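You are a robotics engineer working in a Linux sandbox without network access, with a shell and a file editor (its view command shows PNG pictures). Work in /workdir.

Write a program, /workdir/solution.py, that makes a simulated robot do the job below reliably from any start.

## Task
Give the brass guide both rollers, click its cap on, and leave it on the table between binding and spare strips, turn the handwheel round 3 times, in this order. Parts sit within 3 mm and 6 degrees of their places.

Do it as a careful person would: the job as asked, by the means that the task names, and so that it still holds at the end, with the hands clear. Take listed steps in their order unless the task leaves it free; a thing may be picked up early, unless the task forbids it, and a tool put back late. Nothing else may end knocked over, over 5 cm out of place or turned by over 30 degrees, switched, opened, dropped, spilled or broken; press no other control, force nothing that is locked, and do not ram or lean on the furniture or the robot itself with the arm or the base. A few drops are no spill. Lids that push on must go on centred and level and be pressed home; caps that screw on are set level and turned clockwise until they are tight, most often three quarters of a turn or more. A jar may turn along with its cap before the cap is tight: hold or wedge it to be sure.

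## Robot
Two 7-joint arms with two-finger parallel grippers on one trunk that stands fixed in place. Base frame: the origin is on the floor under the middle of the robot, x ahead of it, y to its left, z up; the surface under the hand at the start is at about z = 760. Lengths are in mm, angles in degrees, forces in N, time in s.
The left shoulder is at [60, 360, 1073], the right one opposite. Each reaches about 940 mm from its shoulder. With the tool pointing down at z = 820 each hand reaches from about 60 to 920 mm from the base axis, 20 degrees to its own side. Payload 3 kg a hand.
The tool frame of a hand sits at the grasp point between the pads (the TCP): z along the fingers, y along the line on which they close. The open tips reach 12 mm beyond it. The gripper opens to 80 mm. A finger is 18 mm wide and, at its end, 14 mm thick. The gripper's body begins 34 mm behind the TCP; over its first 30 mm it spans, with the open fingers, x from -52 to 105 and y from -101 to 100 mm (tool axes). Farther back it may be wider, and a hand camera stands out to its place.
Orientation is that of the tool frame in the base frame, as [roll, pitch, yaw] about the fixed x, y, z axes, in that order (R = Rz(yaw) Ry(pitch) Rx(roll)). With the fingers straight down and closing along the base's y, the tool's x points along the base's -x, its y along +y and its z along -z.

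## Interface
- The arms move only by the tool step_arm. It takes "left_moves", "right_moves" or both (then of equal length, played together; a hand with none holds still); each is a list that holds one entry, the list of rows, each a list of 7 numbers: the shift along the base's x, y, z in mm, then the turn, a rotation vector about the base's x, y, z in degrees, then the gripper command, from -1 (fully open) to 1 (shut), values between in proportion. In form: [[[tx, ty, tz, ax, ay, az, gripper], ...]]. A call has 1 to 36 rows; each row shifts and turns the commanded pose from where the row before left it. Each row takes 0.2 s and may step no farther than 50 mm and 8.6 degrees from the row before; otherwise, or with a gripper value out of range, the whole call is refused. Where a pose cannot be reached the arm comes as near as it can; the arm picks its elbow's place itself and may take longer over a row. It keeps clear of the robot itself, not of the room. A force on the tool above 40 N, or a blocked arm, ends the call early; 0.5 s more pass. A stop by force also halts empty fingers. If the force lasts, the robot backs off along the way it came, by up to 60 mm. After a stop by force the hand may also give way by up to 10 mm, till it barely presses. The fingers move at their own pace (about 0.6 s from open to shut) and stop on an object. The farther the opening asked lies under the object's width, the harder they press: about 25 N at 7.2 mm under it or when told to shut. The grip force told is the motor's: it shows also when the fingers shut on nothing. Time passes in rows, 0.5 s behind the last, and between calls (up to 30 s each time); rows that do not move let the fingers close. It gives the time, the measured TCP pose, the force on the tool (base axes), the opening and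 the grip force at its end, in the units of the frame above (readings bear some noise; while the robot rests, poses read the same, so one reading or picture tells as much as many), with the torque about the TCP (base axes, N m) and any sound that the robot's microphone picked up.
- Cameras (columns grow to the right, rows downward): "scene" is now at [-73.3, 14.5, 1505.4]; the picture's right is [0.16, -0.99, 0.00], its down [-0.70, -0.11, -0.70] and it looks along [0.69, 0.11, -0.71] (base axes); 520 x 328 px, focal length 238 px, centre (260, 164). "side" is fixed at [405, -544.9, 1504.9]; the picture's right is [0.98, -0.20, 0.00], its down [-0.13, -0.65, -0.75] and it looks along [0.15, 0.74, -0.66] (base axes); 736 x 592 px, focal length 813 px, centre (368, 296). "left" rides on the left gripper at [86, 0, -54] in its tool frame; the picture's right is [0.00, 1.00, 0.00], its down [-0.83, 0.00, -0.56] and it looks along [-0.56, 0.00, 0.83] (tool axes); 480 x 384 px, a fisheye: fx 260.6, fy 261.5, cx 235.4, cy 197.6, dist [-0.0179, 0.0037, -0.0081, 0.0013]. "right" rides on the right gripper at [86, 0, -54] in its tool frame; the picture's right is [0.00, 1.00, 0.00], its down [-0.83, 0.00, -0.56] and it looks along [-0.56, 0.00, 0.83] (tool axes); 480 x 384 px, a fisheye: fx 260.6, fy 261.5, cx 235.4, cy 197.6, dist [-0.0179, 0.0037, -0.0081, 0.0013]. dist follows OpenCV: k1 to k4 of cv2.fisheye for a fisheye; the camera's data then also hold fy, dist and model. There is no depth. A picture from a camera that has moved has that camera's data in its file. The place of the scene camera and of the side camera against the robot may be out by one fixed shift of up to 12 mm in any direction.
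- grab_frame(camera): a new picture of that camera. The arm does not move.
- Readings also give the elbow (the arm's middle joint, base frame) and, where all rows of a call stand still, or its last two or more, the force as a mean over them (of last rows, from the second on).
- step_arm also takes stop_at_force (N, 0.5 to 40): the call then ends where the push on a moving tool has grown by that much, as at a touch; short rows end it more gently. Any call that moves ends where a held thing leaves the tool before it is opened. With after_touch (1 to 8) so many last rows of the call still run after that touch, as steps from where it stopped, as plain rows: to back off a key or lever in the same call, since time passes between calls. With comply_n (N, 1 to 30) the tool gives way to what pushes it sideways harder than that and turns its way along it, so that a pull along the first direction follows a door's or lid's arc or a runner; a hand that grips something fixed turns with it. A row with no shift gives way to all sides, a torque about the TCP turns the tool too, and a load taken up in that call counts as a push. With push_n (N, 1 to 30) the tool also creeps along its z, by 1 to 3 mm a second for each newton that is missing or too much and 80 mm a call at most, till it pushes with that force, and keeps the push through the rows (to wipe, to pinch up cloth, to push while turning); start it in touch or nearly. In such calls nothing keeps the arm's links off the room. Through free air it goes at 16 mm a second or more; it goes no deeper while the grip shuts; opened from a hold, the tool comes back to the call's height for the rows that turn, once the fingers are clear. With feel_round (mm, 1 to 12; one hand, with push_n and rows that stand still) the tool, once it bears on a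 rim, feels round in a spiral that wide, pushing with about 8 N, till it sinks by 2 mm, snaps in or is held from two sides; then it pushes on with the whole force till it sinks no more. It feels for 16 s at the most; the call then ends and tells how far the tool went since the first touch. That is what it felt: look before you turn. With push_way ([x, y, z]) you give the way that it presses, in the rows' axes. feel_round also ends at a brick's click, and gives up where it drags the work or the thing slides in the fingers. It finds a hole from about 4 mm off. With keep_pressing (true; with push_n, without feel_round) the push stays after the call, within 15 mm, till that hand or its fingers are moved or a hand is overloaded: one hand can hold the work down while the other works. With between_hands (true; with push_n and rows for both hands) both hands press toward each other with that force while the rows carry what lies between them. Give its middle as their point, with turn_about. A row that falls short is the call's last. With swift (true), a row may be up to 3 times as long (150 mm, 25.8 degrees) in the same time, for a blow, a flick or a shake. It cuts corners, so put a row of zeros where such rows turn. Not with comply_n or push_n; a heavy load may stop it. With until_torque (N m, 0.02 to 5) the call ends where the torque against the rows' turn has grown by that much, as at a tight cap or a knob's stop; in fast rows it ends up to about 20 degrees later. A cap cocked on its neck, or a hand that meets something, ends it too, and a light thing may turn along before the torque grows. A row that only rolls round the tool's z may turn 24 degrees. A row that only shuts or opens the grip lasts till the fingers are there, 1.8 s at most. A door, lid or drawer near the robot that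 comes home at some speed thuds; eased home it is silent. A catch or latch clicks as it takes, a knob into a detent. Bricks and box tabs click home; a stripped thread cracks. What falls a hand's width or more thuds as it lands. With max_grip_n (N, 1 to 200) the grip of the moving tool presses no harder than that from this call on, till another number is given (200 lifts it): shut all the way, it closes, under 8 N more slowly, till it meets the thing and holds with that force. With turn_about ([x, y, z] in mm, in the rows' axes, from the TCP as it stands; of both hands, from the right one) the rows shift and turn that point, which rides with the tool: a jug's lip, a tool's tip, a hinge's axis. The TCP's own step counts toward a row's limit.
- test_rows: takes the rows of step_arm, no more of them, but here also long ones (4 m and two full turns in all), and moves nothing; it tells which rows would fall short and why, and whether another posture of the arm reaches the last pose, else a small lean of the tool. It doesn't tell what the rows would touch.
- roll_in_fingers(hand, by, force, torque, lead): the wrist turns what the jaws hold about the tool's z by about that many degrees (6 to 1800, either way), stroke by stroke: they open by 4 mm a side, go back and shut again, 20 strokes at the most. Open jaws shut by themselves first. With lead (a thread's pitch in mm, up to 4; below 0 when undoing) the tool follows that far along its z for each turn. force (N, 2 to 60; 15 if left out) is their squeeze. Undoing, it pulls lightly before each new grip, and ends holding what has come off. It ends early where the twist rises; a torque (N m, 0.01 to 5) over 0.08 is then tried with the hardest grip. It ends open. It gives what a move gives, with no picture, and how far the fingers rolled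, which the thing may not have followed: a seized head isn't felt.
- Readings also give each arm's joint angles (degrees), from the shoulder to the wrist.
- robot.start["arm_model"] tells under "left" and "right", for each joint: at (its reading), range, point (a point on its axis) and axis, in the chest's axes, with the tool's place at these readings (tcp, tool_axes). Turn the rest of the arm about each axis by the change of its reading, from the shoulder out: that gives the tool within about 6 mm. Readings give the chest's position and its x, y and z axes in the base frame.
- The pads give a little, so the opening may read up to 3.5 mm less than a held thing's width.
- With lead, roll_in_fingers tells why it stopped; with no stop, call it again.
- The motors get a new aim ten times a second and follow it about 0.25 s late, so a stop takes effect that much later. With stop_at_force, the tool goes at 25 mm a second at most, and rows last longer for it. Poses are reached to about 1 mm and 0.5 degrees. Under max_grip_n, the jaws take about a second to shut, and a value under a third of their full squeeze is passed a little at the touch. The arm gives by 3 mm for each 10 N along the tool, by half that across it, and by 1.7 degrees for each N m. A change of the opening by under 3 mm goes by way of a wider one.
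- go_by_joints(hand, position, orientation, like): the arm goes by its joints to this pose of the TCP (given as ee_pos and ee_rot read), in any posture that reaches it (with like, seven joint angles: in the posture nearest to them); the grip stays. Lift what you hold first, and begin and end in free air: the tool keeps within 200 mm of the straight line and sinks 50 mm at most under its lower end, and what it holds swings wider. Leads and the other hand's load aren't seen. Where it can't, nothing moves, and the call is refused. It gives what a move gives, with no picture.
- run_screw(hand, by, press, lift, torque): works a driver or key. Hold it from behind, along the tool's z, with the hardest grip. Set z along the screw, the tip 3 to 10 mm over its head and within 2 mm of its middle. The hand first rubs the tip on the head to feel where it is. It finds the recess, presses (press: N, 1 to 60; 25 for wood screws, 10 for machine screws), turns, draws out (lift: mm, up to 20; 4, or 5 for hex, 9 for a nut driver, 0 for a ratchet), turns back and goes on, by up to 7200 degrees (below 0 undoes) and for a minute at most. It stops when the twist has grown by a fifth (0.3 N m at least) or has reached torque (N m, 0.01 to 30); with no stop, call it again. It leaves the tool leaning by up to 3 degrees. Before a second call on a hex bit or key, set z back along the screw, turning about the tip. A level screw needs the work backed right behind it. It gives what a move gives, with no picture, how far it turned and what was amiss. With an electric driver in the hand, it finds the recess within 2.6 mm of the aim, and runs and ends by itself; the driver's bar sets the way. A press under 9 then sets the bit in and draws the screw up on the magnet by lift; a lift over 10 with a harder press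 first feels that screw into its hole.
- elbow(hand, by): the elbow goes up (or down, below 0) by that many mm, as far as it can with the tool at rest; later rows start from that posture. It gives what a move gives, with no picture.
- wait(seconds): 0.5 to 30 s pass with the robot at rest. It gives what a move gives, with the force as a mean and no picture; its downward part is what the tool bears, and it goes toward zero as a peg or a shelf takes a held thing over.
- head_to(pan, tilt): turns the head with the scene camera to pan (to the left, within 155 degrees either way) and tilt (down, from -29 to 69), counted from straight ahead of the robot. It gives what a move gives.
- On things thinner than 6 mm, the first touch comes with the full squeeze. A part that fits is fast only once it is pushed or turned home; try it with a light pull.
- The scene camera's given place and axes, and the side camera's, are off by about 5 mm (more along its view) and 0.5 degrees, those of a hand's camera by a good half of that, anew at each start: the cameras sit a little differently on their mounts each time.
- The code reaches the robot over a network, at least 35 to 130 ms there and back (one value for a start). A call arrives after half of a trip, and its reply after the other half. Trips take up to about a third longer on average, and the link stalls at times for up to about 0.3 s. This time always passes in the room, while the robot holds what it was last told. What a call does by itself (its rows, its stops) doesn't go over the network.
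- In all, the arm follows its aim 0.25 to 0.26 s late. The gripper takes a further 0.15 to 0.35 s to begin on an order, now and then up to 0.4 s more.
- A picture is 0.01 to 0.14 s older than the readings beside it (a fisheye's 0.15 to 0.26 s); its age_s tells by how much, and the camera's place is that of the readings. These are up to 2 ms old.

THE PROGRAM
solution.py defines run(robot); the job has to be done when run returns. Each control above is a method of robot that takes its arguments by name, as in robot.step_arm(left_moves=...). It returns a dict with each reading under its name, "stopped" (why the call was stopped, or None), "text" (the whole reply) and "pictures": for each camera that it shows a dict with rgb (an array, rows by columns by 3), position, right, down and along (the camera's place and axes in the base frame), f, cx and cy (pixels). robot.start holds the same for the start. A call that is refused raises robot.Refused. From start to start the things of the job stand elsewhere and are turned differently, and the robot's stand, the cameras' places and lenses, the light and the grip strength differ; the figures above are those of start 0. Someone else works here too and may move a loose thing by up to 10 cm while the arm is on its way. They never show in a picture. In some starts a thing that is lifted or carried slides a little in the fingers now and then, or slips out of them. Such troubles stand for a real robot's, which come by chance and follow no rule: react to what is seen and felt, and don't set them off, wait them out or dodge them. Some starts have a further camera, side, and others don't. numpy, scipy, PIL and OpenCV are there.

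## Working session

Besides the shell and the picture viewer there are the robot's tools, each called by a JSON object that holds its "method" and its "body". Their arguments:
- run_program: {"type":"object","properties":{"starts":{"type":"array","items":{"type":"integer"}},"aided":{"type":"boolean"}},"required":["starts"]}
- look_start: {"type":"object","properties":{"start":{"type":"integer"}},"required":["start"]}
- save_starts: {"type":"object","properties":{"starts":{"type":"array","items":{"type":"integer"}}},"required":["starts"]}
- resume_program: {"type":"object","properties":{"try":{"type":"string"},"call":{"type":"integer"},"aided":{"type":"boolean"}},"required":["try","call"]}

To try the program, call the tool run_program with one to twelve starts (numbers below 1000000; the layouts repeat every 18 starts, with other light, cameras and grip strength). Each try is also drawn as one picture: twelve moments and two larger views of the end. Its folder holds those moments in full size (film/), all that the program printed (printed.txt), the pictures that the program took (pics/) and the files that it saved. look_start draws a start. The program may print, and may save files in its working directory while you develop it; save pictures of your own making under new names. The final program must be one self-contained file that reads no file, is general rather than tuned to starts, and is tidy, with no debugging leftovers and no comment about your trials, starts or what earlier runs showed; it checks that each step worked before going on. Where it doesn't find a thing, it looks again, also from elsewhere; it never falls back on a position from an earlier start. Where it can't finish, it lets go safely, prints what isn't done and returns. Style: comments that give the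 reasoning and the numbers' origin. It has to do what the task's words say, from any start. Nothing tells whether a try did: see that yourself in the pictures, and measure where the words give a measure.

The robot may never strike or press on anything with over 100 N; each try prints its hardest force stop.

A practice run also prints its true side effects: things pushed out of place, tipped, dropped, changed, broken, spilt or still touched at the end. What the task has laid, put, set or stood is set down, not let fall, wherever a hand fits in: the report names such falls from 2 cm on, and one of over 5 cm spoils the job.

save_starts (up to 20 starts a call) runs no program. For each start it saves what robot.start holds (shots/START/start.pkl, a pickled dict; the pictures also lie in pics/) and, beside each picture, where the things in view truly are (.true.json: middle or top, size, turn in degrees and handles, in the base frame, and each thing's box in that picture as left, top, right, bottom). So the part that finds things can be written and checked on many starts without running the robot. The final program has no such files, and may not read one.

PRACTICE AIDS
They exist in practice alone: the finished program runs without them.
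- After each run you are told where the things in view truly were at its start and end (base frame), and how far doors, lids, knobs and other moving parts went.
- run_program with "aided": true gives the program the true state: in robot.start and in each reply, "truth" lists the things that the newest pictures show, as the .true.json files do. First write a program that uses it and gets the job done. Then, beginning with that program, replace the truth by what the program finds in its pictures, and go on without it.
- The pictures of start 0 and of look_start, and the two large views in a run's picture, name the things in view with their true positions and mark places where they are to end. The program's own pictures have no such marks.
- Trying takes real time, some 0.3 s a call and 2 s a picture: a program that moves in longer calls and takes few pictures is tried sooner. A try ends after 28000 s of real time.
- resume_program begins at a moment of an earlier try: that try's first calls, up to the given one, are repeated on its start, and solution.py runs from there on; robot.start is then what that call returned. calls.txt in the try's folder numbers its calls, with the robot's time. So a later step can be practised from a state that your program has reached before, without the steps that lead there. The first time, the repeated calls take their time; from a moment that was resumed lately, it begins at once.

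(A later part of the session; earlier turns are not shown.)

```bash
cd /workdir; ls; wc -l src/*.py; cat src/a_base.py src/b_arm.py
```

```text
e1.py
e2.py
e3.py
e4.py
e5.py
geo.py
kin0.py
m1.py
mont.py
pics
runs
shots
solution.py
src
start0
summ.py
t1.py
v
vis0.py
w0.py
xlib.py
   84 src/a_base.py
  158 src/b_arm.py
   65 src/c_view.py
  139 src/d_parts.py
  446 total
"""Assemble the roller guide, stand it between binding and spare strips, turn the handwheel.

The left hand does all the work and its camera all the measuring; the right hand keeps out of
the way. Lengths are in mm, angles in degrees, forces in N.

The bench frame (u, w, h) lies on the table top under the middle of the handwheel: u runs along
the machine toward the needle, w toward the back of the table, h up.
"""
from collections import namedtuple

import cv2
import numpy as np
from scipy.ndimage import gaussian_filter1d, map_coordinates
from scipy.optimize import least_squares
from scipy.spatial.transform import Rotation

UP = np.array([0.0, 0.0, 1.0])

# The robot, from its description.
TABLE_Z = 760.0
FULL_OPENING = 80.0
TIP_REACH = 12.0
FINGER_HALF_WIDTH = 9.0
CAMERA_IN_TOOL = np.array([86.0, 0.0, -54.0])
ROWS_PER_CALL = 36


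class Trouble(Exception):
    """A step that cannot be done or did not hold."""


def unit(v):
    v = np.asarray(v, float)
    return v / np.linalg.norm(v, axis=-1, keepdims=True)


def dots(a, b):
    return np.sum(a * b, axis=-1)


def turn(vector):
    return Rotation.from_rotvec(vector, degrees=True).as_matrix()


def turn_between(start, end):
    return Rotation.from_matrix(end @ start.T).as_rotvec(degrees=True)


def heading(angle):
    return np.array([np.cos(np.radians(angle)), np.sin(np.radians(angle)), 0.0])


def bearing(v):
    return np.degrees(np.arctan2(v[1], v[0]))


def wrapped(angle):
    return (angle + 180) % 360 - 180


def apart(a, b):
    """Distance seen from above."""
    return np.hypot(a[0] - b[0], a[1] - b[1])


def at_height(p, z):
    return np.array([p[0], p[1], z], float)


def attitude(yaw, lean=0.0):
    """Tool axes with the fingers down, closing level, and the camera toward the bearing yaw.

    A positive lean tips the wrist away from the camera's side, which raises the camera.
    """
    out, c, s = heading(yaw), np.cos(np.radians(lean)), np.sin(np.radians(lean))
    x, z = c * out + s * UP, s * out - c * UP
    return np.column_stack([x, np.cross(z, x), z])


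def tips_below_tcp(lean):
    lean = np.radians(lean)
    return TIP_REACH * np.cos(lean) + FINGER_HALF_WIDTH * abs(np.sin(lean))


# ------------------------------------------------------------------------------------- the arm

class Chain:
    """Kinematics and rough shape of the left arm, for judging a pose before going there."""

    # Balls (x, y, z, radius) in tool axes round the gripper's body, the last two links and the
    # camera with its stalk, sized from pictures of the arm.
    HAND = np.array([(0, y, z, 27) for y in (-76, -40, 0, 40, 76) for z in (-60, -85)]
                    + [(0, 0, -115, 44), (0, 0, -150, 46), (0, 50, -125, 36), (0, -50, -125, 36),
                       (0, 0, -200, 50), (0, 0, -243, 50), (92, 0, -64, 24), (50, 0, -85, 16)], float)
    # The forearm passes the wrist on one side: (sideways, toward the elbow, radius).
    FOREARM = ((0, 0, 56), (80, 0, 52), (85, 70, 45), (60, 140, 48), (30, 200, 58), (0, 280, 60))

    def __init__(self, start):
        model = start["arm_model"]["left"]
        chest, origin = np.array(start["chest axes"]).T, np.array(start["chest position"])
        self.known = np.array(model["at"])
        self.limits = np.array(model["range"])
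        self.points = np.array(model["point"]) @ chest.T + origin
        self.axes = unit(np.array(model["axis"]) @ chest.T)
        self.tcp = chest @ model["tcp"] + origin
        self.tool = chest @ np.array(model["tool_axes"]).T
        self.shoulder = self.points[0]

    def forward(self, joints):
        """TCP, tool axes, and a point on and the direction of each joint's axis."""
        rot, shift, points, axes = np.eye(3), np.zeros(3), [], []
        for p, a, m in zip(self.points, self.axes, turn(self.axes * (joints - self.known)[:, None])):
            points.append(rot @ p + shift)
            axes.append(rot @ a)
            shift, rot = rot @ (p - m @ p) + shift, rot @ m
        return rot @ self.tcp + shift, rot @ self.tool, np.array(points), np.array(axes)

    def solve(self, p, rot, joints):
        """Joints for a pose by damped least squares from the given ones; None if out of reach."""
        lever = 200.0                     # weighs a radian against a mm: the length of the hand
        for _ in range(30):
            at, tool, points, axes = self.forward(joints)
            miss = np.r_[p - at, lever * np.radians(turn_between(tool, rot))]
            if np.linalg.norm(miss) < 0.5:
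                return joints
            jac = np.r_[np.cross(axes, at - points).T, lever * axes.T]
            step = np.degrees(jac.T @ np.linalg.solve(jac @ jac.T + 100 * np.eye(6), miss))
            joints = np.clip(joints + step * min(1, 20 / abs(step).max()),
                             self.limits[:, 0] + 4, self.limits[:, 1] - 4)
        return None

    def plain_posture(self, p, yaw, lean):
        """Joints for a pose with the elbow up and the wrist unflipped; None if there are none."""
        toward = bearing(p - self.shoulder)
        joints = self.solve(p, attitude(yaw, lean),
                            np.array([-toward, 35, 0, 100, 0, 45, yaw - 180 - toward], float))
        # The wrist flips over as joint 6 passes zero, and the elbow is straight at 27 degrees.
        return joints if joints is not None and joints[5] > 10 and joints[3] > 45 else None

    def balls(self, joints):
        p, rot, points, axes = self.forward(joints)
        wrist = points[4]
        back = axes[4] * np.sign(axes[4] @ (points[3] - wrist))
        forearm = [(*(wrist - side * axes[5] + along * back), r) for side, along, r in self.FOREARM]
        return np.r_[np.c_[self.HAND[:, :3] @ rot.T + p, self.HAND[:, 3]], forearm]


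class Hand:
    """The left hand: absolute moves on top of step_arm's relative rows."""

    def __init__(self, robot):
        self.robot = robot
        self.grip = -1.0
        self.heard = ""
        self.take(robot.start)
        self.aim = self.position, self.rotation

    def take(self, reply):
        self.reply = reply
        self.position = np.array(reply["left_ee_pos"], float)
        self.rotation = Rotation.from_euler("xyz", reply["left_ee_rot"], degrees=True).as_matrix()
        self.joints = np.array(reply["left_joint angles"], float)
        self.width = reply["left_width"]
        self.force = np.array(reply.get("left_mean force", reply["left_force"]), float)
        self.heard += " ".join(line for line in reply["text"].splitlines() if "click" in line)

    def follow(self, poses, rest=0, **options):
        """Go through poses, one a row, then stand for some rows. Tells why it stopped, if it did."""
        poses = list(poses)
        poses += [poses[-1] if poses else self.aim] * rest
        for first in range(0, len(poses), ROWS_PER_CALL):
            rows = []
            for p, rot in poses[first:first + ROWS_PER_CALL]:
                row = [*(p - self.aim[0]), *turn_between(self.aim[1], rot), self.grip]
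                rows.append([round(float(v), 5) for v in row])
                self.aim = p, rot
            self.take(self.robot.step_arm(left_moves=[rows], **options))
            stopped = self.reply["stopped"]
            # The servo lags by 4 mm and 1 degree at most; more means that rows fell short.
            short = (np.linalg.norm(self.position - self.aim[0]) > 9
                     or np.linalg.norm(turn_between(self.rotation, self.aim[1])) > 3)
            if stopped or short:
                self.aim = self.position, self.rotation
                return stopped or "the arm fell short"
        return None

    def line(self, p, rot=None, step=30.0):
        """Poses from the present aim straight to another, at most step mm and 7 degrees apart."""
        p0, rot0 = self.aim
        spin = np.zeros(3) if rot is None else turn_between(rot0, rot)
        n = int(np.ceil(max(1, np.linalg.norm(p - p0) / step, np.linalg.norm(spin) / 7)))
        return [(p0 + (p - p0) * k / n, turn(spin * k / n) @ rot0) for k in range(1, n + 1)]

    def move(self, p, rot=None, step=30.0, **options):
        return self.follow(self.line(p, rot, step), **options)

    def shift(self, by, **options):
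        return self.move(self.aim[0] + by, **options)

    def sink(self, z, step=2.0, force=3.0):
        """Go straight down to z; True if something was touched first. 3 N is six times the noise."""
        return bool(self.move(at_height(self.aim[0], z), step=step, stop_at_force=force))

    def settle(self, p, rot, within=0.4):
        """Bring the measured pose onto p in free air.

        Joint friction leaves the tool up to 3 mm from its aim and swallows small corrections, so
        each one is made with a dying wobble, which frees the joints and leaves them mid-way.
        """
        for attempt in range(6):
            if attempt:
                miss = p - self.position
                if np.hypot(*miss[:2]) < within and abs(miss[2]) < 2 * within:
                    break
                # Half of what is left is chance, so only the other half is taken off the aim.
                self.aim = (p - 0.6 * miss, turn(0.6 * turn_between(rot, self.rotation)) @ rot)
            wobble = [(p + 2.0 * (1 - k / 10) * (heading(120 * k) + 0.6 * (-1) ** k * UP), rot)
                      for k in range(11)]
            stopped = self.follow(self.line(p, rot)[:-1] + wobble, rest=3)
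            if stopped:
                return stopped
        return None

    def open_to(self, width):
        self.grip = 1 - 2 * min(width, FULL_OPENING) / FULL_OPENING
        self.follow([], rest=1, max_grip_n=200)
        self.follow([], rest=2)

    def shut(self, force):
        self.grip = 1.0
        self.follow([], rest=1, max_grip_n=force)
        self.follow([], rest=3)

    def swing(self, p, rot, like):
        """Go by the joints, which settles the posture; for free air and an empty hand."""
        angles = Rotation.from_matrix(rot).as_euler("xyz", degrees=True)
        self.take(self.robot.go_by_joints(hand="left", position=p.tolist(),
                                          orientation=angles.tolist(), like=like.tolist()))
        self.aim = (self.position, self.rotation) if self.reply["stopped"] else (p, rot)
        return self.reply["stopped"]
```

```bash
cd /workdir; cat src/c_view.py src/d_parts.py; cat e5.py; cat geo.py
```

```text
# ------------------------------------------------------------------------------------ pictures

class View:
    """A picture with its colour cast taken out, and the camera that took it."""

    def __init__(self, picture, mount=np.zeros(6)):
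        self.picture = picture
        rgb = np.asarray(picture["rgb"], np.float32)
        # The table and the robot are the brightest colourless things in any view.
        flat = rgb.reshape(-1, 3)[::7]
        top, low = flat.max(axis=1), flat.min(axis=1)
        pale = flat[(top - low < 0.25 * top) & (top < 250)]
        pale = pale[pale[:, 1] >= np.percentile(pale[:, 1], 60)] if len(pale) else flat + 1
        self.rgb = rgb / np.median(pale, axis=0).astype(np.float32)
        self.focal = np.array([picture["f"], picture.get("fy", picture["f"])])
        self.centre = np.array([picture["cx"], picture["cy"]])
        self.given = np.column_stack([picture["right"], picture["down"], picture["along"]])
        self.remount(mount)

    def remount(self, mount):
        """Correct the camera's given place by a shift and a turn in its own axes."""
        self.origin = np.array(self.picture["position"]) + self.given @ mount[:3]
        self.axes = self.given @ turn(mount[3:])

    def project(self, points):
        q = (points - self.origin) @ self.axes
        if self.picture.get("model") == "fisheye":
            r = np.hypot(q[..., 0], q[..., 1]) + 1e-9
            t = np.minimum(np.arctan2(r, q[..., 2]), 1.6)    # the lens sees nothing behind itself
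            scale = t * (1 + sum(k * t ** (2 * i + 2) for i, k in enumerate(self.picture["dist"]))) / r
        else:
            scale = 1 / np.maximum(q[..., 2], 1e-3)
        return q[..., :2] * scale[..., None] * self.focal + self.centre

    def channel(self, weights):
        return self.rgb @ np.array(weights, np.float32)

    def sample(self, image, points):
        """Values of a one-channel image at points in space, NaN outside the picture."""
        px = self.project(points)
        return map_coordinates(image, [px[..., 1], px[..., 0]], order=1, cval=np.nan)

    def colours(self, points):
        return [self.sample(self.rgb[..., k], points) for k in range(3)]

    def edges(self, image, points, outward, tangent, reach):
        """Where the image drops most steeply near each point of an outline, going outward.

        Gives the pixels, the outline's normals in the picture and the size of each drop.
        """
        px = self.project(points)
        normal = unit(self.project(points + 0.1 * tangent) - px)[:, ::-1] * [1, -1]
        normal *= np.sign(dots(self.project(points + 0.1 * outward) - px, normal))[:, None]
        offsets = np.arange(-reach - 3, reach + 3.01, 0.25)          # 3 px more to smooth over
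        line = px[:, None] + offsets[:, None] * normal[:, None]
        profile = map_coordinates(image, [line[..., 1], line[..., 0]], order=1, mode="nearest")
        slope = -gaussian_filter1d(profile, 3, axis=1, order=1)
        row, best = np.arange(len(px)), slope[:, 12:-12].argmax(axis=1) + 12
        a, b, c = (slope[row, best + k] for k in (-1, 0, 1))
        offset = offsets[best] + 0.25 * np.clip((a - c) / (2 * (a - 2 * b + c) - 1e-9), -1, 1)
        drop = profile[row, best - 10] - profile[row, best + 10]
        inside = np.all((px > 3) & (px < np.array(image.shape[::-1]) - 4), axis=1)
        return px + offset[:, None] * normal, normal, np.where(inside, drop, np.nan)


# ------------------------------------------------------------------------------- round parts

# A part is a cylinder with rounded rims, measured in close pictures. tint weighs red, green and
# blue so that the part stands out from anything white, grey or black.
Shape = namedtuple("Shape", "radius height rounding bore tint")
ROLLER = Shape(20.0, 10.6, 0.6, 4.3, (1, 0, -1))
DISC = Shape(20.0, 4.0, 0.8, 0.0, (0.5, 0.5, -1))
CAP = Shape(8.0, 16.0, 1.5, 0.0, (-1, 0, 1))
PIN_TOP = 35.0
PIN_TIP_RADIUS = 3.0

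Fit = namedtuple("Fit", "foot axis score")


def seat(level):
    """Height over the table of the disc's top with that many rollers on it."""
    return DISC.height + level * ROLLER.height


def rim_points(eye, shape, foot, axis, angles):
    """Outline of a part seen from above its top: far top rim, near bottom rim and both sides.

    Gives points, outward directions and tangents; with a bore, the bore's top rim comes last.
    """
    toward = unit((eye - foot) - axis * ((eye - foot) @ axis))
    side = np.cross(axis, toward)
    core, low, high = shape.radius - shape.rounding, shape.rounding, shape.height - shape.rounding
    graze = np.arccos(min(1.0, core / ((eye - foot) @ toward)))
    around = np.r_[angles, [graze] * 3, [-graze] * 3][:, None]
    radial = np.cos(around) * toward + np.sin(around) * side
    rise = np.r_[np.where(abs(angles) < graze, low, high), np.linspace(low, high, 5)[[1, 2, 3] * 2]]
    points = foot + core * radial + rise[:, None] * axis
    tangent = np.cross(axis, radial)
    tangent[len(angles):] = axis
    outward = unit(np.cross(tangent, points - eye))
    outward *= np.sign(dots(outward, points - foot - axis * shape.height / 2))[:, None]
    points = points + shape.rounding * outward
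    if shape.bore:
        radial = radial[:len(angles):2]
        points = np.r_[points, foot + shape.height * axis + shape.bore * radial]
        outward, tangent = np.r_[outward, -radial], np.r_[tangent, np.cross(axis, radial)]
    return points, outward, tangent


class Outline:
    """The edges of one part in one picture, and how far a pose of the part misses them."""

    ANGLES = np.radians(np.arange(-175, 180, 10.0))
    OUTER = len(ANGLES) + 6

    def __init__(self, view, shape, foot, axis, reach, hidden=None):
        self.view, self.shape = view, shape
        points, outward, tangent = rim_points(view.origin, shape, foot, axis, self.ANGLES)
        n = self.OUTER
        found = [view.edges(view.channel(shape.tint), points[:n], outward[:n], tangent[:n], reach)]
        if shape.bore:
            found.append(view.edges(view.channel((1, 0, 0)), points[n:], outward[n:], tangent[n:],
                                    min(reach, 4)))
        self.pixels, self.normals, drop = (np.concatenate(column) for column in zip(*found))
        self.seen = np.isfinite(drop)
        if hidden is not None:
            self.seen &= ~hidden(view, points)
        # Grain alone makes drops of up to 0.02 of white.
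        self.used = self.seen & (np.nan_to_num(drop) > 0.025)

    def misses(self, foot, axis, swell=0.0):
        """In pixels; swell is by how much blur makes the part look larger all round."""
        points = rim_points(self.view.origin, self.shape, foot, axis, self.ANGLES)[0]
        return (dots(self.view.project(points) - self.pixels, self.normals) + swell)[self.used]

    def score(self, foot, axis, swell=0.0):
        """Share of the visible outline that has an edge within a pixel of it."""
        if self.seen.mean() < 0.4:
            return 0.0
        return np.sum(abs(self.misses(foot, axis, swell)) < 1.0) / self.seen.sum()


def fit_part(view, shape, foot, axis=UP, free=False, hidden=None, reaches=(10, 5, 2.5)):
    """Pose of a part near a guess: standing at the guess's height or, if free, in any way."""
    foot = np.asarray(foot, float)

    def pose(x):
        if not free:
            return foot + [x[0], x[1], 0], axis, x[2]
        tilted = turn([x[4], x[5], 0]) @ axis
        return foot + [x[0], x[1], x[3]] + (axis - tilted) * shape.height / 2, tilted, x[2]

    # Blur swells an outline by half a pixel at most; the other priors only keep the fit in bounds.
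    spread = np.array([100, 100, 0.1, 10, 30, 30] if free else [100, 100, 0.5])
    x = np.zeros(len(spread))
    for reach in reaches:
        outline = Outline(view, shape, *pose(x)[:2], reach, hidden)
        if outline.used.sum() < 12:
            return Fit(foot, axis, 0.0)
        x = least_squares(lambda x: np.r_[outline.misses(*pose(x)), x / spread], x,
                          loss="cauchy", f_scale=0.2 * reach).x
    return Fit(*pose(x)[:2], outline.score(*pose(x)))


def behind(shape, foot, axis):
    """A test for points that a part hides from a camera, or that lie within 3 px of it."""
    def hidden(view, points):
        rim = rim_points(view.origin, shape, foot, axis, Outline.ANGLES)[0]
        hull = cv2.convexHull(view.project(rim).astype(np.float32))
        return np.array([cv2.pointPolygonTest(hull, (float(x), float(y)), True) > -3
                         for x, y in view.project(points)])
    return hidden


def calibrate(views, parts):
    """The camera's error on its mount, from parts that lie still and are seen from several sides.

    parts holds (shape, foot). Gives the correction and the median miss in pixels.
    """
    sightings = []
    for view in views:
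        view.remount(np.zeros(6))
        for k, (shape, foot) in enumerate(parts):
            fit = fit_part(view, shape, foot)
            if fit.score > 0.7:
                sightings.append((k, Outline(view, shape, fit.foot, UP, 2.5)))
    if max([sum(k == j for k, _ in sightings) for j in range(len(parts))]) < 3:
        return np.zeros(6), np.inf

    # Stated errors: about 3 mm and 0.3 degrees. An edge is good to 0.3 px, but the 50 edges of
    # one outline err together, so the priors weigh as if each were good to 1.5 px.
    spread = np.r_[[3] * 3, [0.3] * 3, 0.5, [100] * 2 * len(parts)] / 1.5

    def misses(x):
        for view in views:
            view.remount(x[:6])
        feet = np.array([foot for _, foot in parts]) + np.c_[x[7:].reshape(-1, 2), np.zeros(len(parts))]
        return [outline.misses(feet[k], UP, x[6]) for k, outline in sightings]

    x = least_squares(lambda x: np.concatenate(misses(x) + [x / spread]), np.zeros(len(spread)),
                      loss="soft_l1", f_scale=0.5).x
    return x[:6], max(np.median(abs(m)) for m in misses(x))


import pickle
def run(robot):
    H=Hand(robot); C=Chain(robot.start); shots=[]
    def rep(t): print(t,np.round(H.position,1),'e',np.round(H.position-H.aim[0],1),'F',H.force,'w',H.width,H.reply['left_grip_force'],(H.reply['stopped'] or '')[:150],[l for l in H.reply['text'].splitlines() if not l.startswith(('left','right','chest','head','t:'))],H.reply['t'])
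    def snap(tag):
        r=robot.grab_frame(camera='left'); shots.append((tag,H.position,H.rotation,r['pictures']['left'])); pickle.dump(shots,open('shots.pkl','wb'))
    robot.step_arm(right_moves=[[[-31,-22,3,0,0,0,-1]]*10])
    D=attitude(135); p=np.array([480,120,1000.])
    print(H.swing(p,D,C.plain_posture(p,135,0)),H.joints); rep('home')
    G=np.array([643.68,112.6,0]); parts=[np.array([549.87,56.27,0]),np.array([497.4,5.2,0]),np.array([618.6,-73.6,0])]
    for k,P in enumerate(parts):
        H.move(at_height(P,830),D); H.open_to(54 if k<2 else 32)
        H.move(at_height(P,800),rest=3); snap(f'over{k}')
        H.settle(at_height(P,790),D); rep('settled')
        H.sink(769,step=1.5); rep('touch')
        zt=H.position[2]
        H.move(at_height(P,773.5),rest=2); rep('up')
        H.shut(25); rep('shut'); snap(f'held{k}')
        off=P-H.position; z0=H.position[2]
        H.shift(UP*42,step=10,rest=3); rep('lift'); snap(f'lift{k}')
        T=at_height(G-off,z0+40)
        H.move(T); H.settle(T,D); rep('hover'); snap(f'hover{k}')
        goal=z0+4+10.6*k
        t=H.sink(goal-2,step=1); rep('sink'); snap(f'sink{k}'); print('left to go',H.position[2]-goal)
        if H.position[2]>goal+1.2:
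            H.follow([],rest=2,push_n=8 if k<2 else 20,feel_round=2,push_way=[0,0,-1]); rep('feel'); print('left to go',H.position[2]-goal); snap(f'felt{k}')
            H.aim=H.position,H.rotation
        if k==2:
            H.shift(UP*12,step=3,rest=3); rep('pull'); snap('pull'); H.sink(goal-2,step=1); rep('down')
        H.open_to(54 if k<2 else 32); H.shift(UP*35,step=10,rest=3); snap(f'after{k}')
    for l in (20,45,60):
        p=np.array([730,260,830.]); H.move(at_height(H.aim[0],860)+[-60,60,0],D)
        if l==20: H.move(np.array([600,250,900.]),attitude(60)); H.move(np.array([680,260,900.]),attitude(0))
        H.move(np.array([700,260,860.]),attitude(-10,20)); H.move(np.array([790,260,830.]),attitude(-30,l)); H.move(at_height(H.aim[0],795)); H.sink(760); rep(f'probe {l} {tips_below_tcp(l):.1f} {H.joints}')
        D=attitude(-10,20); H.shift(UP*30)
import json,numpy as np,cv2
U=np.array([1,1,0])/2**.5; W=np.array([1,-1,0])/2**.5; Z=np.array([0,0,1.])
def load(f):
    c=json.load(open(f.replace('.png','.json'))); c['rgb']=cv2.imread(f)[...,::-1].copy(); return c
def axes(c): return np.c_[c['right'],c['down'],c['along']]
def ray(c,px):
    px=np.atleast_2d(np.array(px,float))
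    x=(px[:,0]-c['cx'])/c['f']; y=(px[:,1]-c['cy'])/c.get('fy',c['f'])
    if c.get('model')=='fisheye':
        rd=np.hypot(x,y)+1e-12; t=rd.copy(); k=c['dist']
        for _ in range(20): t=rd/(1+k[0]*t**2+k[1]*t**4+k[2]*t**6+k[3]*t**8)
        d=np.c_[x/rd*np.sin(t),y/rd*np.sin(t),np.cos(t)]
    else:
        d=np.c_[x,y,np.ones_like(x)]; d/=np.linalg.norm(d,axis=1)[:,None]
    return d@axes(c).T
def proj(c,P):
    P=np.asarray(P,float); q=(P-np.array(c['position']))@axes(c)
    if c.get('model')=='fisheye':
        r=np.hypot(q[...,0],q[...,1])+1e-12; t=np.arctan2(r,q[...,2]); k=c['dist']
        s=t*(1+k[0]*t**2+k[1]*t**4+k[2]*t**6+k[3]*t**8)/r
    else: s=1/q[...,2]
    return np.stack([q[...,0]*s*c['f']+c['cx'],q[...,1]*s*c.get('fy',c['f'])+c['cy']],-1)
def tri(obs):
    A=0;b=0
    for c,px in obs:
        d=ray(c,px)[0]; M=np.eye(3)-np.outer(d,d); A=A+M; b=b+M@np.array(c['position'])
    p=np.linalg.solve(A,b)
    return p,[np.round(proj(c,p)-px,1) for c,px in obs]
def onplane(c,px,p0,n):
    d=ray(c,px); o=np.array(c['position']); return o+d*(((np.array(p0)-o)@n)/(d@n))[:,None]
def ortho(c,p0,a,b,ra,rb,res):
    A,B=np.meshgrid(np.arange(ra[0],ra[1],res),np.arange(rb[0],rb[1],res))
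    px=proj(c,np.array(p0)+A[...,None]*a+B[...,None]*b).astype('f4')
    return cv2.remap(c['rgb'],px[...,0],px[...,1],cv2.INTER_CUBIC)
def grid(im,ra,rb,res,step):
    im=im[...,::-1].copy(); o=im.copy()
    for v in np.arange(np.ceil(ra[0]/step)*step,ra[1],step):
        x=int((v-ra[0])/res); cv2.line(o,(x,0),(x,9999),(0,255,0),1); cv2.putText(im,'%g'%v,(x+1,im.shape[0]-3),0,.33,(0,0,255));cv2.putText(o,'%g'%v,(x+1,im.shape[0]-3),0,.33,(0,0,255))
    for v in np.arange(np.ceil(rb[0]/step)*step,rb[1],step):
        y=int((v-rb[0])/res); cv2.line(o,(0,y),(9999,y),(0,255,0),1); cv2.putText(im,'%g'%v,(1,y-1),0,.33,(0,0,255));cv2.putText(o,'%g'%v,(1,y-1),0,.33,(0,0,255))
    return cv2.addWeighted(im,.75,o,.25,0)
```

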